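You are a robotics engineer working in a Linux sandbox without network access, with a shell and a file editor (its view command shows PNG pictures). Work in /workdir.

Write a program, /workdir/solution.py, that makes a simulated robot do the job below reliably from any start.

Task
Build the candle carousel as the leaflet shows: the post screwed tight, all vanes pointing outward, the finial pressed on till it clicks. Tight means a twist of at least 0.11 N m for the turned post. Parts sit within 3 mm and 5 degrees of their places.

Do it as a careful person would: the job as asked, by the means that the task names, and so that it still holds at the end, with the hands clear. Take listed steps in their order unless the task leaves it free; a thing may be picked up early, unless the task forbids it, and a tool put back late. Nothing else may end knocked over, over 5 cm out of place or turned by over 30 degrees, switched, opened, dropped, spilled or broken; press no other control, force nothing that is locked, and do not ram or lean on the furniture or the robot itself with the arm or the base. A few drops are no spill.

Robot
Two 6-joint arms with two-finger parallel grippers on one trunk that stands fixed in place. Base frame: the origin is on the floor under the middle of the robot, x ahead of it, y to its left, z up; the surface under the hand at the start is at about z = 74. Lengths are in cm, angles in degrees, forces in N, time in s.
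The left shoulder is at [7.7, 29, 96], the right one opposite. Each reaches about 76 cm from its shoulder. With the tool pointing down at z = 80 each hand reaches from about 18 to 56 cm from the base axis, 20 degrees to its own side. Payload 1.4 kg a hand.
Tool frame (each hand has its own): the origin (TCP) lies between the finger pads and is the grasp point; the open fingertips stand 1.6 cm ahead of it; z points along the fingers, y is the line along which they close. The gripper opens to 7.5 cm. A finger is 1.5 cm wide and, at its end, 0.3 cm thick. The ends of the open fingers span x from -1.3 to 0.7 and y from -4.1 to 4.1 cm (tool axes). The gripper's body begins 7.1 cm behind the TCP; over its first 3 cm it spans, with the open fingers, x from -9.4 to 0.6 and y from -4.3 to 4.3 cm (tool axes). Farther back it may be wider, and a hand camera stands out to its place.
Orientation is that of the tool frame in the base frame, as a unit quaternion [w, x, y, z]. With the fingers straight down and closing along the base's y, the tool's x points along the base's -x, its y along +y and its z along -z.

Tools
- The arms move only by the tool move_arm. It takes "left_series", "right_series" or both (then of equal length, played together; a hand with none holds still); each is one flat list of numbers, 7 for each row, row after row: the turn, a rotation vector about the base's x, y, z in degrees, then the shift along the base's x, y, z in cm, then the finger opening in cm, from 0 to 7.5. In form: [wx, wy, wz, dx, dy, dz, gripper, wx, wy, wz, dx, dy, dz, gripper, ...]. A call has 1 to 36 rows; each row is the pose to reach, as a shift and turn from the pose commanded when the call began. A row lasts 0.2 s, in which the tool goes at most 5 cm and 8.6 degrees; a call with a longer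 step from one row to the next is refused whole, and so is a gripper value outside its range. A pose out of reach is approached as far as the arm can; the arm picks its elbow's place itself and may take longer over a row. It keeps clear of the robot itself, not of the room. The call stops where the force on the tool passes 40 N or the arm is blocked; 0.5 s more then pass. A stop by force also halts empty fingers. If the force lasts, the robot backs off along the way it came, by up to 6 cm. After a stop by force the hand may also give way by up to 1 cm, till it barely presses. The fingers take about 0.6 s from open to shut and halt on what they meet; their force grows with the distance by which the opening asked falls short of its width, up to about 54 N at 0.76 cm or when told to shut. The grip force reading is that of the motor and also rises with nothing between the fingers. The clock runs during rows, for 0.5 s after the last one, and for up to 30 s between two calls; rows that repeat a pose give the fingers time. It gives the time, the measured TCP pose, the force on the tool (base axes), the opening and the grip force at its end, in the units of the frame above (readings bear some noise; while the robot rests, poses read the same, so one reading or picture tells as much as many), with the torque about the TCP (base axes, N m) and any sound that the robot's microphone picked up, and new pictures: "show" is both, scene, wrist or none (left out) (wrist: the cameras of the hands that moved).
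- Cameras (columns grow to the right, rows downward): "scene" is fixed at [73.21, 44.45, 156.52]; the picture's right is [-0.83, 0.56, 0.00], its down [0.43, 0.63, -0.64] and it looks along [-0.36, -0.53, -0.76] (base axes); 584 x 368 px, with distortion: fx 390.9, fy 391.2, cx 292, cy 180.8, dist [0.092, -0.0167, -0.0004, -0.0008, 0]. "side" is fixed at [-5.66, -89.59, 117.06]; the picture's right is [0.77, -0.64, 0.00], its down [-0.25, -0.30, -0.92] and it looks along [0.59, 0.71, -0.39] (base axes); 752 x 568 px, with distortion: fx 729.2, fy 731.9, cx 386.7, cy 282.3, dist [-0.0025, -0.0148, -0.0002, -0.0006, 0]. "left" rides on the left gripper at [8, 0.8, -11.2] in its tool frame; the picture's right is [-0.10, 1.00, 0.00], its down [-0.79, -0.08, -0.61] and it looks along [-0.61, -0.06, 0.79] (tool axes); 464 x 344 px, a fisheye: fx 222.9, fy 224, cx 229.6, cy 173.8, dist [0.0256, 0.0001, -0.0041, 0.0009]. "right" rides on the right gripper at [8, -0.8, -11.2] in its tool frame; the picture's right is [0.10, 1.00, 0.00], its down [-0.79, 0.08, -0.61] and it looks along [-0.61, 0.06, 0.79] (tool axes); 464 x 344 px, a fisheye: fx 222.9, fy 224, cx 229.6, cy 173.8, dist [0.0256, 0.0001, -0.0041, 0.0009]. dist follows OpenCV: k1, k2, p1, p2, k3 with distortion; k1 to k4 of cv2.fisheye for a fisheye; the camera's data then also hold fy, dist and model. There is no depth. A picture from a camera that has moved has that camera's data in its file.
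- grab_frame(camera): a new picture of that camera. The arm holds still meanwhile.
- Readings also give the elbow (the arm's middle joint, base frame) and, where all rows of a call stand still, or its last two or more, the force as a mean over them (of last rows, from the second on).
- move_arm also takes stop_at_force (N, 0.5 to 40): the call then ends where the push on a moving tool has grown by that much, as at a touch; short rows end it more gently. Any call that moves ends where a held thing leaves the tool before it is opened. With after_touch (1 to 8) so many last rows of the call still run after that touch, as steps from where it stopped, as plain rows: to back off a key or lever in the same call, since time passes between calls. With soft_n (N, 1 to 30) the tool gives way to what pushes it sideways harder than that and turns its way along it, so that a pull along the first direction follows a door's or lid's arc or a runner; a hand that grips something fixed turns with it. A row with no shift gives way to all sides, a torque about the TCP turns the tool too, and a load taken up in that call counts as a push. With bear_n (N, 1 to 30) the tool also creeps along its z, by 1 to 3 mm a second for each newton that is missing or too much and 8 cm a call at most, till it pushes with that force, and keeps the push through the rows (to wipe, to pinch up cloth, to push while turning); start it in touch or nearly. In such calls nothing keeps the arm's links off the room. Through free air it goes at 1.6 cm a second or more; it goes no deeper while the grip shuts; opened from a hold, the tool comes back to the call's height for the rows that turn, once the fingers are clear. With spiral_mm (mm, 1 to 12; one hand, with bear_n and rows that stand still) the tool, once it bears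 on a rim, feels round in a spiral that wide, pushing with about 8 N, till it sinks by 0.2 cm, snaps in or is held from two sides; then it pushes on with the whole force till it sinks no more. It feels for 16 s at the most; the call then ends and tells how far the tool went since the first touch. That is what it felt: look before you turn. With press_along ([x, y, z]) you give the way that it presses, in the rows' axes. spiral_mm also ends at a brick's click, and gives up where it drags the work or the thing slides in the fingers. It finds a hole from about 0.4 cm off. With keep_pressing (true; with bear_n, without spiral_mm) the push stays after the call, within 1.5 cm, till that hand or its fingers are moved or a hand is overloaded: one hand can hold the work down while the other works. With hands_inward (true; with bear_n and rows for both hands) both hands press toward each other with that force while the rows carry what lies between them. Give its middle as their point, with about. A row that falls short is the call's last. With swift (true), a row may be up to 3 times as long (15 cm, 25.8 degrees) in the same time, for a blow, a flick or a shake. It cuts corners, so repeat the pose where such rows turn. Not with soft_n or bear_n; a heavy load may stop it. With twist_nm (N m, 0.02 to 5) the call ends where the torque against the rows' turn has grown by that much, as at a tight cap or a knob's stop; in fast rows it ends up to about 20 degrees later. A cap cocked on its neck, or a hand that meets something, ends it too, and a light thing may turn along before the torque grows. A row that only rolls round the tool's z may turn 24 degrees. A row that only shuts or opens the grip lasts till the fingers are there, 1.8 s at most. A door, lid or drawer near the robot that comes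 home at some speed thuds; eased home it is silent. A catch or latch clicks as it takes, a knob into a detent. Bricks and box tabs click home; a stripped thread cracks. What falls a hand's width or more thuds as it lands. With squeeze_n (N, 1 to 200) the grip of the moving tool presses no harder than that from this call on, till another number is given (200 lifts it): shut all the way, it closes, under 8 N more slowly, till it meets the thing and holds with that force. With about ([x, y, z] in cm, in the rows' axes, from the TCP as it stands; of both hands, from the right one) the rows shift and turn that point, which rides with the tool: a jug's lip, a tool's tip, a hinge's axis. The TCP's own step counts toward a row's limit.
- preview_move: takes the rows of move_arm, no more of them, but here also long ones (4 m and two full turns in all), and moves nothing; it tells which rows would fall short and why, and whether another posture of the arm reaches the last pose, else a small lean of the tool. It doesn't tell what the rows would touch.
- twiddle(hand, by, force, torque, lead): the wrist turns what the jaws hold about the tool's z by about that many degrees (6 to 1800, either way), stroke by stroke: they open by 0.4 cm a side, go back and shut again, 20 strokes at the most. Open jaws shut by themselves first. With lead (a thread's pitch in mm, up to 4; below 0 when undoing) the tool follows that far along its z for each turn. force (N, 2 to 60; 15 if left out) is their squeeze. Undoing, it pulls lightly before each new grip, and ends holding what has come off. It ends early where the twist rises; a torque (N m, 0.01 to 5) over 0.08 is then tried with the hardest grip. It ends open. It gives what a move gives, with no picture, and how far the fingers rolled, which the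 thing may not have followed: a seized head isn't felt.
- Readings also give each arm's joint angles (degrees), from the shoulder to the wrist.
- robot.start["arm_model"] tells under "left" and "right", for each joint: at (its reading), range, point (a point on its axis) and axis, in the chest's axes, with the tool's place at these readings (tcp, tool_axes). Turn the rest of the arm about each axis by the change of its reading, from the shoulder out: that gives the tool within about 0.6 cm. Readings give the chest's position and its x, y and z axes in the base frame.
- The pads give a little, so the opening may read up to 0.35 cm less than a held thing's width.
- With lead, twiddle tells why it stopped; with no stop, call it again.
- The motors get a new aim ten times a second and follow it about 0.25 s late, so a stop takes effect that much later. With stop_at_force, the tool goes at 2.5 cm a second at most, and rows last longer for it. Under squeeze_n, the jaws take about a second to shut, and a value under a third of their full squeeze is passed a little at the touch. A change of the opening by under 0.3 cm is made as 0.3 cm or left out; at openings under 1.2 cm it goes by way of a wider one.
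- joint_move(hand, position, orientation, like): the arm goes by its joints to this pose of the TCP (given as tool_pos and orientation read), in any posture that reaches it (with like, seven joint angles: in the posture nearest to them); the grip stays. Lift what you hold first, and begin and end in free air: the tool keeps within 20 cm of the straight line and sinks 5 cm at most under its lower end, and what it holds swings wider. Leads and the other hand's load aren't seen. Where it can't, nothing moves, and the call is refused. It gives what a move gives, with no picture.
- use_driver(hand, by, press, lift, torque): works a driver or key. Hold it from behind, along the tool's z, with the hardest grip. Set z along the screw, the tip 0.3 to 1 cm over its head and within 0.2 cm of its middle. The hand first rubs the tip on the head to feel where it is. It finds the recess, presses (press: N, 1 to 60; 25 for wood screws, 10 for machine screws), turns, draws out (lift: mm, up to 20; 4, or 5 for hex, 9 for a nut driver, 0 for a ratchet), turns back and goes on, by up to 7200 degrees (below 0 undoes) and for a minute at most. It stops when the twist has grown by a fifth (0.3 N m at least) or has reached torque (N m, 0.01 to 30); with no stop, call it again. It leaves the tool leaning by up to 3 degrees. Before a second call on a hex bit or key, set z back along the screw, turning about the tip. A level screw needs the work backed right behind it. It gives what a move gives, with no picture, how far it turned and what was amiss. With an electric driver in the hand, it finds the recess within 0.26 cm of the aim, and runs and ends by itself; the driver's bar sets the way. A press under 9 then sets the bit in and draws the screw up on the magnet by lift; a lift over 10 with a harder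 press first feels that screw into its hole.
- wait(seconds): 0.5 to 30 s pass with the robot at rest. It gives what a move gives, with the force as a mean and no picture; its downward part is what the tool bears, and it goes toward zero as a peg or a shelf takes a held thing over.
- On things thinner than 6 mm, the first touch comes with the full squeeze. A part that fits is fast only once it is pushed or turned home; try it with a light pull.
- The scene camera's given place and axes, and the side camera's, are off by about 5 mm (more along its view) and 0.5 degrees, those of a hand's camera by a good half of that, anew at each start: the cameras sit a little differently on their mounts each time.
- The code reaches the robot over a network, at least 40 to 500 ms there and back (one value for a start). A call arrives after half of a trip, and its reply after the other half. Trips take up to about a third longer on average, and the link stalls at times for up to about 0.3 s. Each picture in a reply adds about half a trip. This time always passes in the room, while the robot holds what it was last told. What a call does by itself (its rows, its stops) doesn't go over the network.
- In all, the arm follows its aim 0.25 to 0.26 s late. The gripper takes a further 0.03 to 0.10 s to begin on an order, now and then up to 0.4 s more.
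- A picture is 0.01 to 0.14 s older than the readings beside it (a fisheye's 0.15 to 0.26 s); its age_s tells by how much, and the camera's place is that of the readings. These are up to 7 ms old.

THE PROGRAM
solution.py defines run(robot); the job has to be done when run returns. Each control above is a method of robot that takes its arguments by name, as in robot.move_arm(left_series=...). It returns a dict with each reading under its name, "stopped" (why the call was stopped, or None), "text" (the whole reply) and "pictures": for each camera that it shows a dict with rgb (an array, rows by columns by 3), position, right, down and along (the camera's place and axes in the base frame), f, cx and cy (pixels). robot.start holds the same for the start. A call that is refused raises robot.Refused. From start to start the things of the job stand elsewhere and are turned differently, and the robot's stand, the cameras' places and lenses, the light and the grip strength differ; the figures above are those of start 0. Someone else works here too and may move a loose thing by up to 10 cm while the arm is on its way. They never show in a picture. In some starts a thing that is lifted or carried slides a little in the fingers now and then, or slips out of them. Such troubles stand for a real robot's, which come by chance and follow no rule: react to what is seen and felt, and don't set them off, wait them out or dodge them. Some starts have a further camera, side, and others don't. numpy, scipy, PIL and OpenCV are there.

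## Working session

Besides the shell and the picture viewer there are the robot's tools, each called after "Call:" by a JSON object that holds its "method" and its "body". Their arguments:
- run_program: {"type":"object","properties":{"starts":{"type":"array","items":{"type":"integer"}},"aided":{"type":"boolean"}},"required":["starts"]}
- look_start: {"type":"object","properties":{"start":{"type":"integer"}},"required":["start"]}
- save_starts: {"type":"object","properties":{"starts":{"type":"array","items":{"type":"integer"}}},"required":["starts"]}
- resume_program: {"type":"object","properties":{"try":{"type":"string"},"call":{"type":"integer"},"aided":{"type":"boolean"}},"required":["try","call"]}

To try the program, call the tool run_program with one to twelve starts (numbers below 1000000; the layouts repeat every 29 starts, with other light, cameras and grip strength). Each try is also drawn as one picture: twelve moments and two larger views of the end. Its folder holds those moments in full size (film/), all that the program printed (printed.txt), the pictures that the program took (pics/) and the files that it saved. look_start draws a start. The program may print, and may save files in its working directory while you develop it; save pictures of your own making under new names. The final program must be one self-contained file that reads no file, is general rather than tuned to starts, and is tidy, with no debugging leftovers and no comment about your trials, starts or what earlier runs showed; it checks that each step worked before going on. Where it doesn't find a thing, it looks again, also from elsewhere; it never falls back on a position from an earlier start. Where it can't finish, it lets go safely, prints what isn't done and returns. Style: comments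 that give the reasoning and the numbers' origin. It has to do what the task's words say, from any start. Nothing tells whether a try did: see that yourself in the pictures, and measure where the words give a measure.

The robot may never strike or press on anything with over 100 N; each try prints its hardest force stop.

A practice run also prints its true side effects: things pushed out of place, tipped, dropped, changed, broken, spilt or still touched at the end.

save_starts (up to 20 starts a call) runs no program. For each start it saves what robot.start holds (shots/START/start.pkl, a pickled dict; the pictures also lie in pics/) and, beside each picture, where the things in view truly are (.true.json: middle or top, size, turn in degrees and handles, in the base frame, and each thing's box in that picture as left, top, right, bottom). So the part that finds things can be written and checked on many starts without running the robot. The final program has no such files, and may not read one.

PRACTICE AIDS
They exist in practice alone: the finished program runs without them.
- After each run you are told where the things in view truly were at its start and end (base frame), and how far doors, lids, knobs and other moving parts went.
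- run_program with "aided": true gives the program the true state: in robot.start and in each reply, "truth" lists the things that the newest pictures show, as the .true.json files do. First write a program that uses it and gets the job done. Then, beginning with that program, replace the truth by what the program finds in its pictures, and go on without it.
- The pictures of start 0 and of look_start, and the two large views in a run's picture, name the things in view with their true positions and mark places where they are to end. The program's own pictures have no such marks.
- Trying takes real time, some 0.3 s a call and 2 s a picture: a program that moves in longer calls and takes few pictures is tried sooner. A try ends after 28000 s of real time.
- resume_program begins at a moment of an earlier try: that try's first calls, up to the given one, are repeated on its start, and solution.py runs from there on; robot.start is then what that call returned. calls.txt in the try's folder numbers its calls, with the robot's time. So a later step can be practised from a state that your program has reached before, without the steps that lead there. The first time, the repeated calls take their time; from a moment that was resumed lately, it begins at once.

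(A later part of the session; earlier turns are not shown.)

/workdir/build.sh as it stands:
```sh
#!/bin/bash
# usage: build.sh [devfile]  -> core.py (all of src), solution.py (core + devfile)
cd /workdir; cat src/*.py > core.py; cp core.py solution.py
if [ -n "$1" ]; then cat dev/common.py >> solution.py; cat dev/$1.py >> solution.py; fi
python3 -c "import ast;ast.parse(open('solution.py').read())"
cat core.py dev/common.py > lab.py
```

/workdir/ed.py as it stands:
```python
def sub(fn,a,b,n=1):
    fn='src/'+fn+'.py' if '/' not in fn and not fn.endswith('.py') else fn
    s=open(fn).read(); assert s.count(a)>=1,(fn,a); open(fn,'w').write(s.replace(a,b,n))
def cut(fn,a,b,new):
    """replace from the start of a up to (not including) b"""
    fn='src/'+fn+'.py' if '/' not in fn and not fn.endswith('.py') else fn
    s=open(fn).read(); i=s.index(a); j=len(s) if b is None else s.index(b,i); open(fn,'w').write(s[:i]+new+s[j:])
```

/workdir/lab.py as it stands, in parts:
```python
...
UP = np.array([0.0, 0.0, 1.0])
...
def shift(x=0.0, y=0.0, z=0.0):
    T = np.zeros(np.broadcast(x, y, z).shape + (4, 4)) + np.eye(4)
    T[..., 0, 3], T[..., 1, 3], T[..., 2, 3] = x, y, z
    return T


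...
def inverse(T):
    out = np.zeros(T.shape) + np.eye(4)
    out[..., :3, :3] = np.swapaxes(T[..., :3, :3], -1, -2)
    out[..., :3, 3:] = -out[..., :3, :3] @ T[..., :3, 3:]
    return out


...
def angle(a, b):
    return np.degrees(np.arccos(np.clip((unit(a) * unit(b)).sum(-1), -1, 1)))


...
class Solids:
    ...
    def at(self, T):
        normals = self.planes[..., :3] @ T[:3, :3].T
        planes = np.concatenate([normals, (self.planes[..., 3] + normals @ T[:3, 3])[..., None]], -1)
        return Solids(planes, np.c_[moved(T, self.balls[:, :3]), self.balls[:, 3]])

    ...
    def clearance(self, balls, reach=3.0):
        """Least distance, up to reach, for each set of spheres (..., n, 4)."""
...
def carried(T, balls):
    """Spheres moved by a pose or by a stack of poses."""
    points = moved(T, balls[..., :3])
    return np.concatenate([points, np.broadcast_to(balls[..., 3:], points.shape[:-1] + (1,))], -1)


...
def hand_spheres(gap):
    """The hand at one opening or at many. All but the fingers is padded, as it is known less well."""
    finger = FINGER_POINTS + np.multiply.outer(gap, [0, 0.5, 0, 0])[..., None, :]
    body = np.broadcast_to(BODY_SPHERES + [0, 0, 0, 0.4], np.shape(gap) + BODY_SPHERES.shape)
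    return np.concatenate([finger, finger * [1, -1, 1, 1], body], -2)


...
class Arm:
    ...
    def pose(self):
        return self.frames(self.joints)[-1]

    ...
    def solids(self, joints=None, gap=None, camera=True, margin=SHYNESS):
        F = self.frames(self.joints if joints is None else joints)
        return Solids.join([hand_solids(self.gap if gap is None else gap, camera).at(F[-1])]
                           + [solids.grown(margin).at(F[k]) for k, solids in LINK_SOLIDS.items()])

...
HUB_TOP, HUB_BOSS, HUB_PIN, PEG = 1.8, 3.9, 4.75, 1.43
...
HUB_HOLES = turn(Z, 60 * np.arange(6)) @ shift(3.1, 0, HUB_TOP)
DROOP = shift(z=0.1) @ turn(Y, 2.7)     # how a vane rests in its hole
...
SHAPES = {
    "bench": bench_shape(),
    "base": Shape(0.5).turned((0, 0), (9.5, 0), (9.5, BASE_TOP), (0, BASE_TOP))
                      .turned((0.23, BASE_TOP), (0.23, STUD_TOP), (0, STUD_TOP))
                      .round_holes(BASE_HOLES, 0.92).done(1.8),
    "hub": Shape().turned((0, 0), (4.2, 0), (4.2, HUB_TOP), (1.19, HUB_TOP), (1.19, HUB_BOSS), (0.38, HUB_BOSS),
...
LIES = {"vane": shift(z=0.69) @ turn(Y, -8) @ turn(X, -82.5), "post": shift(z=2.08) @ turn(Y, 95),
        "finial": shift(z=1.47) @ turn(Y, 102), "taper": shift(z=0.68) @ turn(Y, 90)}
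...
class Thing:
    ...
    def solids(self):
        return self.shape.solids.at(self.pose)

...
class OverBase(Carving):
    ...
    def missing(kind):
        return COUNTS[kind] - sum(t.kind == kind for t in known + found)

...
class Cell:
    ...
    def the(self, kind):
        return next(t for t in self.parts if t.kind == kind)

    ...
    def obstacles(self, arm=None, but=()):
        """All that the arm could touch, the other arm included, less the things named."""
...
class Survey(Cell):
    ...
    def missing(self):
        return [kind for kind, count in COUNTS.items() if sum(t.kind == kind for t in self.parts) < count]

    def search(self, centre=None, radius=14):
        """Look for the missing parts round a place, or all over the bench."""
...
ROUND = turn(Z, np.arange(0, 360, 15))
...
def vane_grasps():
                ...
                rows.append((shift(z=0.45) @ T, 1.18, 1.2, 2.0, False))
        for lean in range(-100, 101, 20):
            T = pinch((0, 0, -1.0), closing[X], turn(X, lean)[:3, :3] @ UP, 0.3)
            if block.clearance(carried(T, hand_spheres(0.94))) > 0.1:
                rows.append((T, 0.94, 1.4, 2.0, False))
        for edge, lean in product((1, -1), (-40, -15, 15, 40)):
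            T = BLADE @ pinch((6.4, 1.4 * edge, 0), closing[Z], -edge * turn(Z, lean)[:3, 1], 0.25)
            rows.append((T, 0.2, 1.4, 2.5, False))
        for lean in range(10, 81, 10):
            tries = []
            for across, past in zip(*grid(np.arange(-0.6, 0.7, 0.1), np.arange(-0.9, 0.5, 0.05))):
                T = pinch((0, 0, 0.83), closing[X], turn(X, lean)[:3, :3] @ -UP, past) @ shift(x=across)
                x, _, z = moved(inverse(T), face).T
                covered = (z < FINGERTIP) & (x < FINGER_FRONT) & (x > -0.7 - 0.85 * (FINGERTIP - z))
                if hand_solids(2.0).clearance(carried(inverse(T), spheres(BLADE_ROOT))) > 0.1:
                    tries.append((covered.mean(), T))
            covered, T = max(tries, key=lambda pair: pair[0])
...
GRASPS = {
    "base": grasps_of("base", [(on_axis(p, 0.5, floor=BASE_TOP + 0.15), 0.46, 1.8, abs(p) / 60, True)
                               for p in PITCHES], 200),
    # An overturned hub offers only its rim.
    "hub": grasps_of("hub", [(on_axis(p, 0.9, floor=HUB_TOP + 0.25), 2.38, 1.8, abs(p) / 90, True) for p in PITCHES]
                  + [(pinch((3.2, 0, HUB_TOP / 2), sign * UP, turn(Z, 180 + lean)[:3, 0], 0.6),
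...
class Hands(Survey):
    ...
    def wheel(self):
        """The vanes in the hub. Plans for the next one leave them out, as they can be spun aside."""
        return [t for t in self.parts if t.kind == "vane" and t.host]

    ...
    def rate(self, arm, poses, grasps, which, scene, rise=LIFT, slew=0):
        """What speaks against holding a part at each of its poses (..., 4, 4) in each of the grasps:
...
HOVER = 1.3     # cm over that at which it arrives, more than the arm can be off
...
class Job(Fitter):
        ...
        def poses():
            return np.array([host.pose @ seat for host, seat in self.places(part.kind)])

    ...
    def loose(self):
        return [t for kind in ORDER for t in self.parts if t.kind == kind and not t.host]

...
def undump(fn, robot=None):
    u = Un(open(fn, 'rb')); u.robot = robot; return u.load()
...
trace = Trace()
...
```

```bash
cd /workdir && cat > t111.py <<'E'
from lab import *
G=GRASPS['vane']; shape=SHAPES['vane']
for i in np.flatnonzero(G.fits):
    T=G.poses[i]
    out=[]
    for k in (1,5):
        nb=shape.solids.at(inverse(HUB_HOLES[0])@HUB_HOLES[k]@DROOP)
        out.append([round(float(nb.clearance(carried(shift(z=dz)@T,hand_spheres(g)))),2) for dz,g in ((0,G.width[i]),(0,G.width[i]+.6),(0,G.opening[i]),(-.4,G.width[i]),(-.4,G.opening[i]))])
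    print(i,G.width[i],round(G.cost[i],2),'z',np.round(T[:3,2],2),'x',np.round(T[:3,0],2),'tip',np.round((T@shift(z=1.55))[:3,3],2),out)
E
OMP_NUM_THREADS=1 python3 t111.py; for r in runs/04[012]_start*; do awk '/pick vane/{g=$6} /dip vane/{d=g} /sink 3/{s=$0} /STEP.*fitted 16/{if(!p){print FILENAME,d,s;p=1}}' $r/trace.txt; done | cut -c1-150
```

```text
1 1.18 0.06 z [ 0.5   0.   -0.87] x [-0.87  0.   -0.5 ] tip [0.12 0.   0.66] [[0.62, 0.47, 0.32, 0.62, 0.16], [0.62, 0.47, 0.32, 0.62, 0.16]]
3 1.18 0.03 z [ 0.26  0.   -0.97] x [-0.97  0.   -0.26] tip [0.02 0.   0.62] [[0.75, 0.6, 0.45, 0.72, 0.29], [0.75, 0.6, 0.45, 0.72, 0.29]]
5 1.18 0.0 z [ 0.  0. -1.] x [-1.  0.  0.] tip [-0.1  0.   0.6] [[0.93, 0.78, 0.63, 0.93, 0.6], [0.93, 0.78, 0.63, 0.93, 0.6]]
7 1.18 0.03 z [-0.26  0.   -0.97] x [-0.97  0.    0.26] tip [-0.22  0.    0.62] [[0.92, 0.77, 0.62, 0.92, 0.62], [0.92, 0.77, 0.62, 0.92, 0.62]]
9 1.18 0.06 z [-0.5   0.   -0.87] x [-0.87  0.    0.5 ] tip [-0.32  0.    0.66] [[0.88, 0.73, 0.58, 0.88, 0.58], [0.88, 0.73, 0.58, 0.88, 0.58]]
28 1.38 0.72 z [ 0.    0.17 -0.98] x [0.   0.98 0.17] tip [ 0.   -0.17  1.21] [[1.09, 1.09, 1.13, 1.06, 1.11], [0.35, 0.29, 0.26, -0.0, -0.06]]
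29 1.38 0.59 z [ 0.    0.34 -0.94] x [0.   0.94 0.34] tip [0.   0.07 1.23] [[0.92, 0.92, 0.95, 0.9, 0.93], [0.05, -0.01, -0.01, 0.05, -0.07]]
75 1.18 0.0 z [ 0.  0. -1.] x [1. 0. 0.] tip [-0.1  0.   0.6] [[0.73, 0.48, 0.24, 0.61, 0.22], [0.73, 0.48, 0.24, 0.61, 0.22]]
77 1.18 0.03 z [-0.26  0.   -0.97] x [ 0.97  0.   -0.26] tip [-0.22  0.    0.62] [[0.73, 0.47, 0.21, 0.71, 0.21], [0.73, 0.47, 0.21, 0.71, 0.21]]
79 1.18 0.06 z [-0.5   0.   -0.87] x [ 0.87  0.   -0.5 ] tip [-0.32  0.    0.66] [[0.77, 0.51, 0.36, 0.66, 0.36], [0.77, 0.51, 0.36, 0.66, 0.36]]
81 1.18 0.09 z [-0.71  0.   -0.71] x [ 0.71  0.   -0.71] tip [-0.42  0.    0.73] [[0.86, 0.71, 0.56, 0.86, 0.56], [0.86, 0.71, 0.56, 0.86, 0.56]]
99 1.38 0.69 z [ 0.    0.17 -0.98] x [ 0.   -0.98 -0.17] tip [ 0.   -0.27  1.19] [[0.95, 0.9, 0.92, 0.78, 0.77], [0.67, 0.73, 0.67, 0.66, 0.65]]
100 1.38 0.59 z [ 0.    0.34 -0.94] x [ 0.   -0.94 -0.34] tip [0.   0.07 1.23] [[0.88, 0.88, 0.89, 0.72, 0.69], [0.86, 0.88, 0.89, 0.73, 0.71]]
101 1.38 0.44 z [ 0.    0.5  -0.87] x [ 0.   -0.87 -0.5 ] tip [0.   0.05 1.15] [[0.95, 0.95, 0.98, 0.91, 0.91], [0.63, 0.65, 0.62, 0.51, 0.51]]
102 1.38 0.59 z [ 0.    0.64 -0.77] x [ 0.   -0.77 -0.64] tip [0.   0.15 1.28] [[0.99, 0.99, 0.96, 0.9, 0.95], [0.56, 0.62, 0.55, 0.28, 0.29]]
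103 1.38 0.81 z [ 0.    0.77 -0.64] x [ 0.   -0.64 -0.77] tip [0.   0.19 1.45] [[1.13, 1.08, 1.08, 0.98, 0.99], [0.49, 0.48, 0.47, 0.09, 0.09]]
104 1.38 0.88 z [ 0.    0.87 -0.5 ] x [ 0.   -0.5  -0.87] tip [ 0.   -0.01  1.41] [[1.41, 1.37, 1.37, 1.28, 1.25], [0.09, 0.08, 0.08, -0.11, -0.08]]
runs/040_start58/trace.txt 104 [853 2088s] sink 3 [ 0.05 -0.19 -0.13  0.02  0.   -0.13] [8.8, -1.6, 3.0] 
runs/040_start59/trace.txt 104 [874 2114s] sink 3 [ 0.11  0.03 -0.42  0.08 -0.1  -0.04] [8.9, 0.5, 3.3] 
runs/040_start60/trace.txt 104 [934 1885s] sink 3 [ 0.31 -0.21 -0.32  0.07  0.03 -0.06] [1.1, -0.5, 7.5] 
runs/040_start61/trace.txt 104 [1087 2555s] sink 3 [ 0.6  -0.   -0.38 -0.    0.04  0.04] [0.4, -2.0, 5.2] 
runs/040_start62/trace.txt 104 [990 2286s] sink 3 [ 0.04 -0.    0.31 -0.08  0.04  0.07] [-6.8, -6.5, 3.2] 
runs/040_start66/trace.txt 104 [874 1882s] sink 3 [ 0.22  0.03 -0.15  0.1   0.03  0.04] [-3.3, -2.2, 7.2] 
runs/040_start69/trace.txt 29 [956 2221s] sink 3 [ 0.36  0.07  0.17  0.01  0.05 -0.1 ] [-1.3, 0.7, 6.9] 
runs/040_start71/trace.txt 101 [880 1911s] sink 3 [ 0.55 -0.09  0.17  0.03 -0.02 -0.  ] [7.4, 4.0, 6.5] 
runs/040_start72/trace.txt 104 [1237 2698s] sink 3 [ 0.09 -0.22 -0.05  0.04  0.06  0.04] [-4.2, 6.7, 2.9] 
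runs/040_start75/trace.txt 104 [968 2077s] sink 3 [-0.16 -0.14 -0.06  0.01 -0.04 -0.04] [-1.2, 0.2, 6.7] 
runs/041_start102/trace.txt 103 [1543 2909s] sink 3 [-0.26  0.73 -0.12  0.04 -0.06 -0.12] [-8.3, -3.3, 2.2] 
runs/041_start103/trace.txt 104 [922 1648s] sink 3 [-0.05 -0.36 -0.09  0.1   0.01  0.06] [-1.7, -1.3, 5.8] 
runs/041_start105/trace.txt 104 [1109 2076s] sink 3 [ 0.02 -0.4   0.15  0.04 -0.02  0.07] [-2.4, -0.5, 8.8] 
runs/041_start106/trace.txt 104 [856 1623s] sink 3 [-0.31 -0.34 -0.36  0.03 -0.12 -0.03] [6.4, 1.2, 1.8] 
runs/041_start107/trace.txt 104 [999 1997s] sink 3 [-0.23  0.17 -0.01 -0.05  0.06 -0.  ] [-2.5, -9.5, 1.9] 
runs/041_start108/trace.txt 104 [975 1956s] sink 3 [-0.04 -0.37  0.35  0.09 -0.02 -0.06] [-0.9, 1.1, 6.6] 
runs/041_start109/trace.txt 104 [941 2051s] sink 3 [ 0.4   0.02  0.41  0.04  0.06 -0.09] [-0.6, -3.2, 9.3] 
runs/041_start110/trace.txt 104 [1249 2194s] sink 3 [-0.19 -0.16 -0.18  0.05  0.12  0.07] [-5.7, -5.7, 1.0] 
runs/041_start92/trace.txt 104 [1029 1878s] sink 3 [ 0.25  0.2  -0.18 -0.03  0.04  0.07] [-0.9, 0.1, 6.7] 
runs/041_start93/trace.txt 104 [943 1851s] sink 3 [-0.15  0.02 -0.01  0.09  0.02  0.01] [-6.5, -1.1, 2.2] 
runs/041_start94/trace.txt 104 [1043 2034s] sink 3 [0.31 0.33 0.22 0.13 0.09 0.05] [-8.4, 0.8, 1.9] 
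runs/041_start96/trace.txt 104 [996 2034s] sink 3 [ 0.1  -0.04 -0.2   0.   -0.   -0.09] [0.0, -2.0, 7.7] 
runs/042_start111/trace.txt 104 [1033 2130s] sink 3 [ 0.22 -0.06 -0.41  0.06  0.04  0.09] [-5.3, -5.0, 2.7] 
runs/042_start112/trace.txt 104 [872 1943s] sink 3 [ 0.28 -0.31  0.02  0.11  0.04  0.02] [-8.0, -0.1, 3.5] 
runs/042_start113/trace.txt 104 [978 1951s] sink 3 [ 0.18 -0.08  0.02  0.11  0.08  0.03] [-5.7, -5.7, 3.6] 
runs/042_start114/trace.txt 104 [922 1809s] sink 3 [ 0.09  0.08  0.04 -0.16  0.03  0.03] [-0.3, -2.5, 8.8] 
runs/042_start115/trace.txt 103 [1258 2701s] sink 3 [-0.25 -0.25 -0.29  0.05  0.03  0.02] [-6.8, 4.2, 2.3] 
runs/042_start116/trace.txt 104 [976 2204s] sink 3 [-0.16  0.23 -0.13  0.01 -0.03 -0.23] [1.2, 1.3, 5.2] 
runs/042_start117/trace.txt 104 [925 1986s] sink 3 [ 0.02 -0.23 -0.07  0.05  0.06 -0.07] [2.5, -2.4, 7.9] 
runs/042_start118/trace.txt 104 [1222 2213s] sink 3 [ 0.08 -0.23  0.09  0.12  0.04  0.06] [-5.0, -3.3, 2.7] 
runs/042_start119/trace.txt 104 [903 1958s] sink 3 [ 0.14 -0.02  0.44  0.12  0.01 -0.04] [-8.3, -3.4, 1.6] 
runs/042_start120/trace.txt 103 [944 1955s] sink 3 [-0.09  0.02 -0.01 -0.01  0.02 -0.03] [-6.1, -7.2, 2.3] 
runs/042_start126/trace.txt 104 [1000 1992s] sink 3 [ 0.62 -0.06  0.13 -0.05  0.09 -0.  ] [-0.3, -2.3, 9.4] 
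runs/042_start128/trace.txt 104 [1201 2432s] sink 3 [-0.04  0.15 -0.07  0.09  0.03  0.03] [-5.9, 0.9, 3.3] 
```

```bash
cd /workdir && sed -n '/^def telling_views/,/^def find_parts/p' src/55_search.py; sed -n '/def spin_for/,/def screw/p' src/87_turn.py; sed -n '/^def find_parts/,$p' src/55_search.py
```

```text
def telling_views(views, thing, scene, count):
    """Those views that see the thing largest and from the most different sides."""
    points, tells = moved(thing.pose, thing.shape.marks[:12]), []
    for view in views:
        eye = view.pose[:3, 3]
        share = (view.colours(points)[1] & ~scene.hide(points, eye)).mean()
        tells.append(share * tells_of(thing.middle - eye))
    tells, known, chosen = np.array(tells), 0.04 * np.eye(3), []
    for _ in range(count):
        k = np.argmax(np.linalg.det(known + tells))
        if tells[k].any():
            chosen.append(views[k])
        known, tells[k] = known + tells[k], 0
    return chosen


def turn_to_holes(views, thing):
    """Turn a base or hub about its axis till its holes lie on the darkest spots."""
    holes = BASE_HOLES if thing.kind == "base" else HUB_HOLES
    yaws = np.fft.ifftshift(np.arange(-180 / len(holes), 180 / len(holes), 1.5))     # beginning with no turn
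    points = (thing.pose @ turn(Z, yaws)[:, None] @ holes)[..., :3, 3]
    dark = np.zeros(len(yaws))
    for view in views:
        rgb, seen = view.colours(points.reshape(-1, 3))
        if seen.any():
            light = rgb[:, 0] / max(np.median(rgb[seen, 0]), 1)
            dark += (seen * np.clip(1 - light, 0, 0.6)).reshape(len(yaws), -1).sum(1)
    thing.pose = thing.pose @ turn(Z, yaws[np.argmax(ndimage.uniform_filter1d(dark, 3, mode="wrap"))])


def settle(views, thing, others):
    """Fit a guess to the pictures. Returns the share of its edges that they bear out."""
    scene = Solids.join(t.solids() for t in others)
    views = telling_views(views, thing, scene, 6)
    if len(views) < 2:
        return 0.0
    things = others + [thing]
    upright = thing.tilt < 1 and thing.pose[2, 3] < TABLE + 0.36
    adjust(views, {thing: 2 * (STANDING if upright else LYING)}, things, [8, 6, 4, 3], camera_doubt=None)
    if upright or thing.kind in ("base", "hub") and thing.tilt < 4 and abs(thing.pose[2, 3] - TABLE) < 0.3:
        thing.pose = frame(thing.pose[:3, 0], UP, np.r_[thing.pose[:2, 3], TABLE])
        if thing.kind in ("base", "hub"):
            turn_to_holes(views, thing)
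        adjust(views, {thing: STANDING}, things, [4, 3, 2], camera_doubt=None)
    share, count = support(views, thing, Solids.join([scene, thing.solids()]))
    if thing.kind == "vane":    # the blade looks alike both ways round; the peg's place must not show mat
        peg = [view.colours(moved(thing.pose, box((0,), (0,), (-0.5, -1.0)))) for view in views]
        share -= 0.4 * np.mean([is_mat(rgb) & seen for rgb, seen in peg])
    return share * min(1, count / 60)


def overlaps(thing, others):
    """Whether a guess lies for a good part inside something known."""
    gaps = Solids.join(t.solids() for t in others).clearance(spheres(moved(thing.pose, thing.shape.marks))[:, None])
    return np.mean(gaps < 0.2) > 0.45 or np.mean(gaps < 0.6) > 0.65


def can_rest(thing, bench, others, seats):
    """Whether a part could be where it was fitted: in a rack's seat, or on something and in nothing."""
    if any(norm(thing.pose[:3, 3] - seat[:3, 3]) < 0.7 for seat in seats):
        return True
    points = moved(thing.pose, thing.shape.marks)
    gap = Solids.join(t.solids() for t in [bench] + others).clearance(spheres(points))
    return -0.5 < min(gap, bench.height_of(thing)) < 0.7 and bench.furniture().clearance(spheres(points)) > -0.5


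def find_parts(views, bench, known, low, high, least):
    def spin_for(self, arm, grasp):
        """Spin the hub, if need be, so that this arm can fill a hole in this grasp, and more after it."""
        hub, steps = self.the("hub"), np.arange(-12, 12)
        for _ in range(3):
            seats = hub.pose @ turn(Z, 15 * steps)[:, None] @ self.free_holes(hub)
            cost = self.rate(arm, seats, GRASPS["vane"], [grasp], self.obstacles(but=self.wheel()), PEG + HOVER)[..., 0]
            if cost[steps == 0].min() <= cost.min() + 0.45:
                return
            good_holes = (cost < cost.min() + 0.4).sum(1)
            self.spin(hub, steps[np.argmin(cost.min(1) + 0.02 * np.abs(steps) - 0.15 * good_holes)])

    def screw(self, post):
def find_parts(views, bench, known, low, high, least):
    """The parts that are not among the known ones, as far as these views show them between two corners
    and bear out the least share of their edges. Also returns places where something more may be."""
    carvings, found, doubtful = [Carving(views, bench, low, high)], [], []
    for thing in known:
        carvings[0].explain(thing.solids())
        if thing.kind == "base" and thing.tilt < 1:
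            carvings.append(OverBase(views, thing, Solids.join(t.solids() for t in known)))
    seats = {"taper": bench.pose @ TAPER_RACK_SEATS, "vane": bench.pose @ VANE_RACK_HOLES @ DROOP,
             "socket": bench.pose @ SOCKET_RACK_HOLES @ shift(z=-DISH)}
    # A blade turned over, or a taper or post turned end over end, looks much the same.
    twins = {"vane": BLADE @ turn(X, 180) @ inverse(BLADE), "taper": shift(z=6.3) @ turn(X, 180),
             "post": shift(z=POST_TIP) @ turn(X, 180)}

    def missing(kind):
        return COUNTS[kind] - sum(t.kind == kind for t in known + found)

    def take(thing):
        found.append(thing)
        for carving in carvings:
            carving.explain(thing.solids())

    for carving, usual in product(carvings, (True, False)):
        for kind in filter(missing, COUNTS):
            for pose in list(seats.get(kind, ())) * usual + carving.guesses(kind, 3 * missing(kind) + 5, usual):
                tries = [Thing(kind, pose)]
                if not missing(kind) or overlaps(tries[0], known + found) or not carving.allows(tries[0]):
                    continue
                shares = [settle(views, tries[0], [bench] + known + found)]
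                while kind in twins and len(tries) < 3 and shares[-1] == max(shares) > 0.25 and shares[-1] < 0.9:
                    tries.append(Thing(kind, tries[-1].pose @ twins[kind]))
                    shares.append(settle(views, tries[-1], [bench] + known + found))
                best = tries[np.argmax(shares)]
                if (not overlaps(best, known + found) and can_rest(best, bench, known + found, seats.get(kind, ()))
                        and (carving is carvings[0] or carving.bears(best))):
                    take(best) if max(shares) > 0.66 else doubtful.append((max(shares), best))
    hints = []
    for share, thing in sorted(doubtful, key=lambda pair: -pair[0]):
        if missing(thing.kind) and not overlaps(thing, known + found):
            take(thing) if share > least else hints.append(thing)
    return found, [t.middle for t in hints if missing(t.kind) and not overlaps(t, known + found)]
```

```bash
cd /workdir && sed -n '/    def search/,$p' src/70_survey.py; sed -n '/    def sweep/,/    def survey/p' src/70_survey.py
```

```text
    def search(self, centre=None, radius=14):
        """Look for the missing parts round a place, or all over the bench."""
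        low, high = self.bench.pose[:2, 3] + (-9, -BENCH_HALF_WIDTH), self.bench.pose[:2, 3] + (55, BENCH_HALF_WIDTH)
        points = self.bench_points(6 if centre is None else 3)
        if centre is not None:
            low, high = np.maximum(low, centre[:2] - radius - 6), np.minimum(high, centre[:2] + radius + 6)
            points = points[np.argsort(norm(points[:, :2] - centre[:2]))[:int(radius ** 2 / 3)]]
        # Till they are found, the whole layer that they may fill is kept clear of.
        height = 8.5 if "taper" in self.missing() else 5.5
        if "base" in self.missing():
            tops = [t.middle[2] + t.shape.size - t.line()[-1].pose[2, 3] for t in self.parts if t.host]
            height = max([height] + tops)
        self.clutter = Solids.around(box(*zip(low, high), (TABLE, TABLE + height)))
        known, first = np.zeros((len(points), 3, 3)), not self.parts
        if first:
            known = self.in_sight(np.array([view.pose for view in self.views]), points).sum(0)
        else:
            self.views = []
        count, least_height = (7, 8) if centre is None else (4, 4)
        try:
            self.sweep(points, known, count, np.add((12, 22), max(height, least_height)))
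        finally:
            self.clutter = Solids.around()
        return self.make_out(low, high, first)

    def make_out(self, low, high, first):
        """Find parts in the views. Those that show clearly serve as marks to place the cameras better
        for the rest. Returns places that are worth a closer look."""
        hints = []
        for least in (0.58, 0.54, 0.48):
            if first:
                self.calibrate([8, 5, 3, 2])
            for view in self.views * (not first):
                adjust([view], {}, self.things(), [5, 3, 2], self.things())
            if not self.missing():
                break
            known = [t for t in self.parts if t.in_hand is None]
            found, hints = find_parts(self.views, self.bench, known, low, high, least)
            for thing, seat in product(found, self.bench.pose @ TAPER_RACK_SEATS):
                off = norm(thing.middle - seat[:3, 3] - thing.shape.middle)
                if thing.kind == "taper" and thing.tilt < 6 and off < 0.6:
                    thing.pose = thing.anchor = seat    # the rack tells its place better than the pictures do
            for thing in found:
                thing.tries = self.tries.pop(thing.kind, 0)
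            self.parts += found
            trace("found", len(found), [(t.kind, np.round(t.middle, 1), round(t.tilt)) for t in found[:3]], "missing", self.missing(), np.round(hints[:3]).tolist())
        return hints

    def recover(self, centre=None):
        """Find whatever is missing: near where it was, then anywhere, then where something seemed to be."""
        places = [] if centre is None else [centre]
        for _ in range(6):
            if not self.missing():
                return
            if places:
                centre = places.pop(0)
                places = [place for place in places if norm(place - centre) > 8]
                self.search(centre)
            else:
                places = self.search()[:4]
        if self.missing():
            raise Failed("not found: " + ", ".join(self.missing()))

    def survey(self):
        self.parts = []
        self.lock_on()
        hints = self.search()
        self.last_seen = hints[0] if hints else None
    def sweep(self, points, known, count, distance):
        for _ in range(count):
            for arm in self.arms:
                arm.fix = np.eye(4)
                if arm.held is None and self.viewpoint(arm, points, known, distance):
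                    self.views.append(self.snap(arm))

    def lock_on(self):
        """Find the bench and calibrate both arms on its racks."""
        for arm in self.arms:
            self.rest(arm)
        self.views = []
        points = box(np.arange(30, 56, 6), np.arange(-54, 55, 6), (TABLE,))
        known = np.zeros((len(points), 3, 3))
        for _ in range(3):
            self.bench = None
            self.sweep(points, known, 4, (24, 32))
            self.beliefs = {arm: seat_from_fingers([v for v in self.views if v.arm is arm]) for arm in self.arms}
            for view in self.views:
                view.arm.errors, view.slip = self.beliefs[view.arm][0].copy(), np.zeros(6)
                view.place()
            self.bench = Bench("bench", find_bench(self.views))
            for view in self.views:
                swing_onto(view, self.bench)
            for turn_doubt, reach in ((3, 8), (1.5, 6), (0.8, 5), (0.4, 4)):
                self.calibrate([reach] * 2, CAMERA_DOUBT * turn_doubt / CAMERA_DOUBT[0])
            for view in self.views:     # one that locked on wrongly starts afresh from the common fit
                view.slip = np.zeros(6)
            self.calibrate([8, 5, 3, 2])
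            shares = [support([v for v in self.views if v.arm is arm], self.bench, self.bench.solids())[0]
                      for arm in self.arms]
            if min(shares) > 0.45:
                self.bench.leaflet = find_leaflet(self.views, self.bench)
                return
        self.bench = None
        raise Failed("the bench with its racks was not found")

    def bench_points(self, spacing, z=1.0):
        """Points over the bench that an arm can reach."""
        points = moved(self.bench.pose, box(np.arange(0, 58, spacing), np.arange(-63, 64, spacing), (z,)))
        near = cdist(points[:, :2], [(6, 30), (6, -30)]).min(1) < 76
        return points[near & (self.bench.furniture().clearance(spheres(points)[:, None]) > 0)]

    def missing(self):
        return [kind for kind, count in COUNTS.items() if sum(t.kind == kind for t in self.parts) < count]

    def search(self, centre=None, radius=14):
        """Look for the missing parts round a place, or all over the bench."""
        low, high = self.bench.pose[:2, 3] + (-9, -BENCH_HALF_WIDTH), self.bench.pose[:2, 3] + (55, BENCH_HALF_WIDTH)
        points = self.bench_points(6 if centre is None else 3)
        if centre is not None:
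            low, high = np.maximum(low, centre[:2] - radius - 6), np.minimum(high, centre[:2] + radius + 6)
            points = points[np.argsort(norm(points[:, :2] - centre[:2]))[:int(radius ** 2 / 3)]]
        # Till they are found, the whole layer that they may fill is kept clear of.
        height = 8.5 if "taper" in self.missing() else 5.5
        if "base" in self.missing():
            tops = [t.middle[2] + t.shape.size - t.line()[-1].pose[2, 3] for t in self.parts if t.host]
            height = max([height] + tops)
        self.clutter = Solids.around(box(*zip(low, high), (TABLE, TABLE + height)))
        known, first = np.zeros((len(points), 3, 3)), not self.parts
        if first:
            known = self.in_sight(np.array([view.pose for view in self.views]), points).sum(0)
        else:
            self.views = []
        count, least_height = (7, 8) if centre is None else (4, 4)
        try:
            self.sweep(points, known, count, np.add((12, 22), max(height, least_height)))
        finally:
            self.clutter = Solids.around()
        return self.make_out(low, high, first)

    def make_out(self, low, high, first):
        """Find parts in the views. Those that show clearly serve as marks to place the cameras better
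        for the rest. Returns places that are worth a closer look."""
        hints = []
        for least in (0.58, 0.54, 0.48):
            if first:
                self.calibrate([8, 5, 3, 2])
            for view in self.views * (not first):
                adjust([view], {}, self.things(), [5, 3, 2], self.things())
            if not self.missing():
                break
            known = [t for t in self.parts if t.in_hand is None]
            found, hints = find_parts(self.views, self.bench, known, low, high, least)
            for thing, seat in product(found, self.bench.pose @ TAPER_RACK_SEATS):
                off = norm(thing.middle - seat[:3, 3] - thing.shape.middle)
                if thing.kind == "taper" and thing.tilt < 6 and off < 0.6:
                    thing.pose = thing.anchor = seat    # the rack tells its place better than the pictures do
            for thing in found:
                thing.tries = self.tries.pop(thing.kind, 0)
            self.parts += found
            trace("found", len(found), [(t.kind, np.round(t.middle, 1), round(t.tilt)) for t in found[:3]], "missing", self.missing(), np.round(hints[:3]).tolist())
        return hints

    def recover(self, centre=None):
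        """Find whatever is missing: near where it was, then anywhere, then where something seemed to be."""
        places = [] if centre is None else [centre]
        for _ in range(6):
            if not self.missing():
                return
            if places:
                centre = places.pop(0)
                places = [place for place in places if norm(place - centre) > 8]
                self.search(centre)
            else:
                places = self.search()[:4]
        if self.missing():
            raise Failed("not found: " + ", ".join(self.missing()))

    def survey(self):
```

```bash
cd /workdir && cat > /tmp/e.py <<'E'
import sys; sys.path.insert(0,'/workdir')
from ed import *
sub('70_survey','''            if not self.missing():
                break
            known = [t for''','''            if not (self.missing() and self.views):
                break
            known = [t for''')
sub('75_grasps','for lean in range(10, 81, 10):','for lean in (*range(10, 81, 10), 55):')
E
python3 /tmp/e.py && ./build.sh full && OMP_NUM_THREADS=1 python3 t111.py | tail -8; cat > t112.py <<'E'
from lab import *
import glob,re
G=GRASPS['vane']
for run in sorted(glob.glob('runs/04[12]_start*')):
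    n=[l.split()[3] for l in open(run+'/trace.txt') if re.search('STEP.*fitted 15',l)][-1]
    c=undump(f'{run}/s{n}.pkl'); part=[t for t in c.loose() if t.kind=='vane'][0]
    seats=c.the('hub').pose@ROUND@HUB_HOLES[0]; fit=np.flatnonzero(G.fits); sc=c.obstacles(but=[part]+c.wheel())
    fin=np.array([c.rate(a,seats,G,fit,sc,PEG+HOVER).min(0) for a in c.arms])
    lean=np.round(angle(G.poses[fit][:,:3,2],-UP))
    print(run[5:],np.round(c.site[:2]),[(int(g),int(l),round(f,2)) for g,l,f in zip(fit,lean,fin[1].tolist()) if l>=39 and g>90])
E
OMP_NUM_THREADS=1 python3 t112.py
```

```text
82 1.18 0.09 z [-0.71  0.   -0.71] x [ 0.71  0.   -0.71] tip [-0.42  0.    0.73] [[0.86, 0.71, 0.56, 0.86, 0.56], [0.86, 0.71, 0.56, 0.86, 0.56]]
100 1.38 0.69 z [ 0.    0.17 -0.98] x [ 0.   -0.98 -0.17] tip [ 0.   -0.27  1.19] [[0.95, 0.9, 0.92, 0.78, 0.77], [0.67, 0.73, 0.67, 0.66, 0.65]]
101 1.38 0.59 z [ 0.    0.34 -0.94] x [ 0.   -0.94 -0.34] tip [0.   0.07 1.23] [[0.88, 0.88, 0.89, 0.72, 0.69], [0.86, 0.88, 0.89, 0.73, 0.71]]
102 1.38 0.44 z [ 0.    0.5  -0.87] x [ 0.   -0.87 -0.5 ] tip [0.   0.05 1.15] [[0.95, 0.95, 0.98, 0.91, 0.91], [0.63, 0.65, 0.62, 0.51, 0.51]]
103 1.38 0.59 z [ 0.    0.64 -0.77] x [ 0.   -0.77 -0.64] tip [0.   0.15 1.28] [[0.99, 0.99, 0.96, 0.9, 0.95], [0.56, 0.62, 0.55, 0.28, 0.29]]
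104 1.38 0.81 z [ 0.    0.77 -0.64] x [ 0.   -0.64 -0.77] tip [0.   0.19 1.45] [[1.13, 1.08, 1.08, 0.98, 0.99], [0.49, 0.48, 0.47, 0.09, 0.09]]
105 1.38 0.88 z [ 0.    0.87 -0.5 ] x [ 0.   -0.5  -0.87] tip [ 0.   -0.01  1.41] [[1.41, 1.37, 1.37, 1.28, 1.25], [0.09, 0.08, 0.08, -0.11, -0.08]]
108 1.38 0.84 z [ 0.    0.82 -0.57] x [ 0.   -0.57 -0.82] tip [0.   0.04 1.41] [[1.3, 1.26, 1.26, 1.17, 1.16], [0.27, 0.27, 0.26, -0.06, -0.03]]
041_start102 [41. -6.] [(103, 40, 0.8), (104, 50, 0.8), (105, 60, 0.84), (108, 55, 0.82)]
041_start103 [41. -7.] [(103, 40, 0.82), (104, 50, 0.82), (105, 60, 0.84), (108, 55, 0.82)]
041_start105 [ 41. -11.] [(103, 40, 0.82), (104, 50, 0.82), (105, 60, 0.84), (108, 55, 0.82)]
041_start106 [34. -4.] [(103, 40, 0.82), (104, 50, 0.82), (105, 60, 0.85), (108, 55, 0.83)]
041_start107 [41. -7.] [(103, 40, 0.82), (104, 50, 0.81), (105, 60, 0.83), (108, 55, 0.81)]
041_start108 [37. -6.] [(103, 40, 0.83), (104, 50, 0.84), (105, 60, 0.87), (108, 55, 0.85)]
041_start109 [ 36. -11.] [(103, 40, 0.86), (104, 50, 0.85), (105, 60, 0.88), (108, 55, 0.86)]
041_start110 [37.  2.] [(103, 40, 0.81), (104, 50, 0.8), (105, 60, 0.81), (108, 55, 0.8)]
041_start92 [41. -7.] [(103, 40, 0.81), (104, 50, 0.8), (105, 60, 0.83), (108, 55, 0.81)]
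041_start93 [40. -6.] [(103, 40, 0.81), (104, 50, 0.81), (105, 60, 0.83), (108, 55, 0.81)]
041_start94 [38. -6.] [(103, 40, 0.83), (104, 50, 0.82), (105, 60, 0.86), (108, 55, 0.84)]
041_start96 [35.  3.] [(103, 40, 0.81), (104, 50, 0.79), (105, 60, 0.81), (108, 55, 0.8)]
042_start111 [42. -8.] [(103, 40, 0.82), (104, 50, 0.8), (105, 60, 0.83), (108, 55, 0.81)]
042_start112 [33. -4.] [(103, 40, 0.83), (104, 50, 0.82), (105, 60, 0.88), (108, 55, 0.84)]
042_start113 [39.  4.] [(103, 40, 0.79), (104, 50, 0.79), (105, 60, 0.8), (108, 55, 0.79)]
042_start114 [39.  4.] [(103, 40, 0.8), (104, 50, 0.79), (105, 60, 0.81), (108, 55, 0.79)]
042_start115 [37.  2.] [(103, 40, 0.8), (104, 50, 0.8), (105, 60, 0.81), (108, 55, 0.8)]
042_start116 [36. -6.] [(103, 40, 0.82), (104, 50, 0.83), (105, 60, 0.87), (108, 55, 0.84)]
042_start117 [35.  3.] [(103, 40, 0.81), (104, 50, 0.8), (105, 60, 0.83), (108, 55, 0.82)]
042_start118 [35. -3.] [(103, 40, 0.81), (104, 50, 0.8), (105, 60, 0.84), (108, 55, 0.82)]
042_start119 [40.  5.] [(103, 40, 0.8), (104, 50, 0.79), (105, 60, 0.81), (108, 55, 0.8)]
042_start120 [41.  6.] [(103, 40, 0.8), (104, 50, 0.79), (105, 60, 0.8), (108, 55, 0.79)]
042_start126 [ 43. -10.] [(103, 40, 0.81), (104, 50, 0.81), (105, 60, 0.85), (108, 55, 0.83)]
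042_start128 [43. -9.] [(103, 40, 0.82), (104, 50, 0.81), (105, 60, 0.84), (108, 55, 0.82)]
```

```bash
cd /workdir && cat > t113.py <<'E'
from lab import *
import glob,re
G=GRASPS['vane']
L=LIES['vane']
print(L)
for g in (102,103,104,108,105):
    T=L@G.poses[g]; b=carried(T,hand_spheres(G.opening[g])); print(g,round(angle(T[:3,2],-UP)),round((b[:,2]-b[:,3]).min(),2),round(G.cost[g],2))
import collections
cnt=collections.Counter()
for run in sorted(glob.glob('runs/04[12]_start*')):
    g=None
    for l in open(run+'/trace.txt'):
        if ' pick vane' in l: g=l.split()[5]
        if 'dip vane' in l: cnt[g,l.split()[-1]]+=1
print(sorted(cnt.items()))
E
OMP_NUM_THREADS=1 python3 t113.py
```

```text
[[ 0.99  0.14 -0.02  0.  ]
 [ 0.    0.13  0.99  0.  ]
 [ 0.14 -0.98  0.13  0.69]
 [ 0.    0.    0.    1.  ]]
102 53 -3.02 0.44
103 43 -1.03 0.59
104 33 0.1 0.81
108 29 0.3 0.84
105 24 0.4 0.88
[(('1', 'False'), 1), (('1', 'True'), 4), (('103', 'False'), 6), (('103', 'True'), 4), (('104', 'False'), 96), (('104', 'True'), 126), (('3', 'False'), 7), (('3', 'True'), 6), (('7', 'False'), 1), (('7', 'True'), 4), (('77', 'True'), 1)]
```

```bash
cd /workdir; awk '/STEP.*fitted 16/{p=1} p' runs/042_start126/trace.txt | grep -v "STOP\|renewed" | cut -c1-170 | head -150
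```

```text
[1005 2002s] STEP 1005 cpu 155 fitted 16
[1005 2004s] pick finial right 16 0 [ 39.4 -38.6  75.1] 10
[1007 2008s] look finial 0.96 [-0.09 -0.07  0.12]
[1009 2010s] look finial 0.89 [0.   0.   0.01]
[1015 2015s] closed 2.22 [-0.38 -0.58 -0.76  0.01  0.05 -0.14]
[1017 2018s] look finial 0.77 [-0.   -0.01 -0.07]
[1017 2018s] put finial [ 43.6 -55.8  75.5] 102 0
[1019 2022s] look finial 0.85 [0.1  0.06 0.14]
[1021 2025s] down [ 0.1  -0.07 -0.53  0.04 -0.28  0.06]
[1025 2029s] guessed finial 0.72 33 42
[1025 2029s] look finial 0.88 [ 0.11 -0.7   0.42]
[1025 2031s] pick finial right 11 0 [ 42.  -57.4  75.1] 44
[1028 2038s] look finial 0.89 [-0.16 -0.12 -0.12]
[1030 2040s] guessed finial 0.79 36 38
[1030 2040s] look finial 0.79 [-0.01 -0.    0.  ]
[1033 2043s] closed 2.22 [ 0.08 -0.16 -0.26 -0.06 -0.08 -0.02]
[1035 2046s] look finial 0.79 [-0.08 -0.   -0.11]
[1035 2046s] put finial [ 45.2 -55.9  75.5] 102 0
[1037 2048s] look finial 0.76 [-0.06  0.02 -0.01]
[1039 2051s] down [-0.16 -0.54 -0.63  0.03  0.37 -0.04]
[1043 2055s] guessed finial 0.69 30 41
[1043 2055s] look finial 0.91 [-0.2  -0.23  0.26]
[1043 2057s] pick finial right 14 0 [ 43.4 -57.1  75. ] 32
[1045 2062s] look finial 0.95 [0.09 0.05 0.  ]
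[1047 2064s] look finial 0.95 [ 0.   -0.    0.01]
[1053 2070s] closed 2.25 [ 0.4  -0.93 -0.14 -0.05 -0.08 -0.04]
[1055 2073s] look finial 0.88 [-0.03 -0.07 -0.09]
[1055 2073s] put finial [ 43.4 -55.6  75.5] 102 0
[1057 2075s] look finial 0.83 [0.13 0.02 0.15]
[1059 2078s] down [-0.03  0.02 -0.27 -0.   -0.14  0.01]
[1063 2083s] guessed finial 0.75 34 40
[1063 2083s] look finial 0.88 [-0.32 -0.36  0.49]
[1063 2084s] pick finial right 14 0 [ 41.9 -57.4  75.1] 34
[1065 2087s] look finial 0.89 [-0.03 -0.05 -0.06]
[1067 2088s] look finial 0.91 [ 0.01  0.01 -0.01]
[1070 2092s] closed 2.22 [-0.05  0.56 -0.05  0.15 -0.02  0.03]
[1072 2094s] look finial 0.85 [ 0.05  0.06 -0.03]
[1072 2094s] put finial [ 43.5 -55.7  75.5] 102 0
[1074 2097s] look finial 0.83 [0.07 0.04 0.1 ]
[1076 2099s] down [-0.07  0.    0.24 -0.15  0.07  0.02]
[1080 2104s] guessed finial 0.72 32 41
[1080 2104s] look finial 0.89 [-0.28 -0.33  0.49]
[1080 2105s] pick finial right 14 0 [ 42.2 -57.6  75.1] 34
[1082 2108s] look finial 0.9 [-0.01 -0.05 -0.06]
[1084 2110s] look finial 0.91 [ 0.    0.   -0.01]
[1087 2113s] closed 2.22 [-0.09  0.21  0.15  0.07 -0.05 -0.02]
[1089 2115s] look finial 0.89 [ 0.01 -0.06 -0.07]
[1089 2115s] put finial [ 45.2 -55.9  75.5] 102 0
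[1091 2118s] look finial 0.85 [0.07 0.03 0.12]
[1093 2121s] down [-0.15 -0.09 -0.3  -0.11 -0.15 -0.01]
[1097 2125s] guessed finial 0.71 32 42
[1097 2125s] look finial 0.91 [-0.38 -0.32  0.45]
[1097 2125s] FAILURE Failed('the finial could not be turned the right way') fetch < fit < step < work
[1110 2152s] inspect [('base', (0.86)), ('hub', (0.77)), ('post', (0.84)), ('taper', (0.9)), ('taper', (0.89)), ('taper', (0.91)), ('taper', (0.93)), ('socket', (0.8)), (
[1110 2152s] STEP 1110 cpu 168 fitted 16
[1110 2154s] pick finial right 16 0 [ 43.4 -57.3  75.1] 25
[1112 2159s] look finial 0.95 [-0.   -0.02 -0.01]
[1114 2161s] look finial 0.84 [0.   0.02 0.  ]
[1118 2165s] closed 2.25 [-0.13 -0.25  0.01  0.06  0.1   0.07]
[1120 2168s] look finial 0.88 [ 0.   -0.02 -0.06]
[1120 2168s] put finial [ 43.3 -55.6  75.5] 102 0
[1122 2170s] look finial 0.88 [0.13 0.03 0.13]
[1124 2173s] down [-0.09  0.07  0.14 -0.09 -0.    0.05]
[1128 2178s] guessed finial 0.75 35 43
[1128 2178s] look finial 0.91 [-0.27 -0.26  0.56]
[1128 2179s] pick finial right 18 0 [ 42.  -57.4  75.2] 20
[1130 2183s] look finial 0.93 [-0.08  0.04  0.01]
[1132 2184s] look finial 0.91 [-0.01 -0.06  0.  ]
[1135 2187s] closed 2.22 [ 0.03 -0.05 -0.22  0.06 -0.01  0.  ]
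[1137 2190s] look finial 0.86 [-0.05  0.09  0.01]
[1137 2190s] put finial [ 43.4 -55.6  75.5] 102 0
[1139 2193s] look finial 0.87 [0.12 0.08 0.14]
[1141 2195s] down [ 0.04  0.01  0.24 -0.25  0.07 -0.05]
[1145 2199s] guessed finial 0.63 29 40
[1145 2199s] look finial 0.92 [-0.57 -0.13  0.6 ]
[1145 2201s] pick finial right 20 0 [ 42.  -57.3  75.2] 5
[1147 2203s] look finial 0.92 [-0.03 -0.06  0.04]
[1149 2205s] look finial 0.91 [ 0.    0.09 -0.  ]
[1152 2208s] closed 2.19 [-0.23 -0.1   0.2  -0.04  0.09 -0.02]
[1154 2210s] look finial 0.9 [-0.03 -0.11 -0.07]
[1154 2210s] put finial [ 43.4 -54.1  75.5] 102 0
[1156 2213s] look finial 0.92 [0.12 0.12 0.1 ]
[1158 2216s] down [ 0.08  0.17  0.08 -0.24  0.01  0.  ]
[1162 2221s] guessed finial 0.65 30 37
[1162 2221s] look finial 0.83 [-0.29 -0.6   0.17]
[1162 2221s] pick finial right 12 0 [ 41.9 -56.3  75. ] 38
[1164 2224s] look finial 0.82 [-0.13 -0.1   0.1 ]
[1164 2224s] FAILURE Failed('the finial lies otherwise than it seemed') tool < pick < fetch < fit < step < work
[1164 2226s] pick finial right 13 0 [ 41.9 -56.3  75. ] 33
[1166 2230s] look finial 0.93 [-0.02  0.01 -0.07]
[1168 2232s] look finial 0.88 [-0.04 -0.06  0.01]
[1173 2237s] closed 2.25 [-0.31  0.66  0.17  0.03 -0.01  0.02]
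[1175 2239s] look finial 0.88 [ 0.01 -0.04 -0.08]
[1175 2239s] put finial [ 45.3 -57.6  75.5] 102 0
[1177 2241s] look finial 0.88 [-0.   -0.03  0.06]
[1179 2245s] down [-0.1  -0.09 -0.21 -0.02  0.16  0.05]
[1183 2249s] look finial 0.88 [-0.4  -0.32  0.07]
[1183 2249s] pick finial right 12 0 [ 43.2 -58.9  75.1] 34
[1186 2254s] look finial 0.93 [0.06 0.04 0.24]
[1186 2254s] FAILURE Failed('the finial lies otherwise than it seemed') tool < pick < fetch < fit < step < work
[1186 2256s] pick finial right 16 0 [ 43.3 -58.8  75. ] 23
[1188 2258s] look finial 0.93 [0.03 0.01 0.05]
[1190 2260s] look finial 0.92 [-0.01 -0.    0.01]
[1194 2264s] closed 2.25 [-0.25 -0.76 -0.44 -0.05  0.14  0.03]
[1196 2266s] look finial 0.87 [-0.01  0.03 -0.08]
[1196 2266s] put finial [ 45.1 -55.8  75.5] 102 0
[1198 2269s] look finial 0.85 [0.06 0.03 0.1 ]
[1200 2272s] down [ 0.1   0.4  -0.06  0.01  0.02 -0.02]
[1204 2276s] guessed finial 0.72 34 43
[1204 2276s] look finial 0.92 [-0.22 -0.25  0.55]
[1204 2278s] pick finial right 11 0 [ 43.7 -57.4  75.2] 45
[1207 2284s] look finial 0.88 [-0.15 -0.13 -0.31]
[1209 2285s] look finial 0.81 [-0.01 -0.01  0.01]
[1212 2288s] closed 2.25 [-0.17 -0.1   0.38  0.05  0.09  0.1 ]
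[1214 2290s] look finial 0.82 [-0.02 -0.06 -0.1 ]
[1214 2290s] put finial [ 43.6 -58.9  75.5] 102 0
[1216 2292s] look finial 0.75 [-0.07 -0.02 -0.09]
[1218 2295s] down [-0.42  0.08 -0.25 -0.04  0.02  0.04]
[1222 2299s] look finial 0.87 [-0.22 -0.25  0.13]
[1222 2299s] pick finial right 12 0 [ 42.  -60.4  75.1] 36
[1224 2304s] look finial 0.88 [0.14 0.07 0.18]
[1224 2304s] FAILURE Failed('the finial lies otherwise than it seemed') tool < pick < fetch < fit < step < work
[1224 2305s] pick finial right 16 0 [ 42.2 -60.3  75. ] 23
[1226 2308s] look finial 0.93 [-0.    0.03  0.04]
[1228 2309s] look finial 0.89 [ 0.02 -0.01  0.02]
[1234 2314s] closed 2.25 [ 0.06 -0.4  -0.51 -0.01  0.07  0.08]
[1236 2316s] look finial 0.84 [ 0.01 -0.08 -0.08]
[1236 2316s] put finial [ 45.2 -55.9  75.5] 102 0
[1238 2319s] look finial 0.88 [0.1  0.03 0.11]
[1240 2321s] down [ 0.12  0.16 -0.07 -0.04 -0.09 -0.01]
[1244 2325s] guessed finial 0.73 34 44
[1244 2325s] look finial 0.92 [-0.3  -0.25  0.59]
[1244 2327s] pick finial right 14 0 [ 43.5 -57.3  75.2] 38
[1246 2330s] look finial 0.84 [-0.14 -0.02 -0.1 ]
[1248 2332s] look finial 0.83 [0.01 0.   0.  ]
[1251 2335s] closed 2.22 [-0.29 -0.01  0.11  0.08  0.21  0.04]
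[1253 2337s] look finial 0.78 [-0.02 -0.01 -0.03]
[1253 2337s] put finial [ 46.3 -57.1  75.5] 102 0
[1255 2341s] look finial 0.83 [ 0.13 -0.    0.13]
[1257 2344s] down [-0.36  0.42  0.17 -0.24  0.23 -0.12]
[1261 2349s] guessed finial 0.73 32 41
[1261 2349s] look finial 0.89 [-0.65 -0.29  0.51]
[1261 2351s] pick finial right 18 0 [ 45.1 -59.1  75.1] 14
[1263 2353s] look finial 0.94 [-0.01  0.08  0.02]
[1265 2355s] look finial 0.9 [ 0.01 -0.    0.01]
[1269 2359s] closed 2.19 [ 0.26 -0.07 -0.71  0.02  0.07 -0.21]
[1271 2362s] look finial 0.85 [ 0.02 -0.06 -0.08]
[1271 2362s] put finial [ 43.3 -55.6  75.5] 102 0
[1273 2365s] look finial 0.87 [0.13 0.12 0.11]
[1275 2368s] down [ 0.19  0.23  0.14 -0.07 -0.04 -0.07]
```

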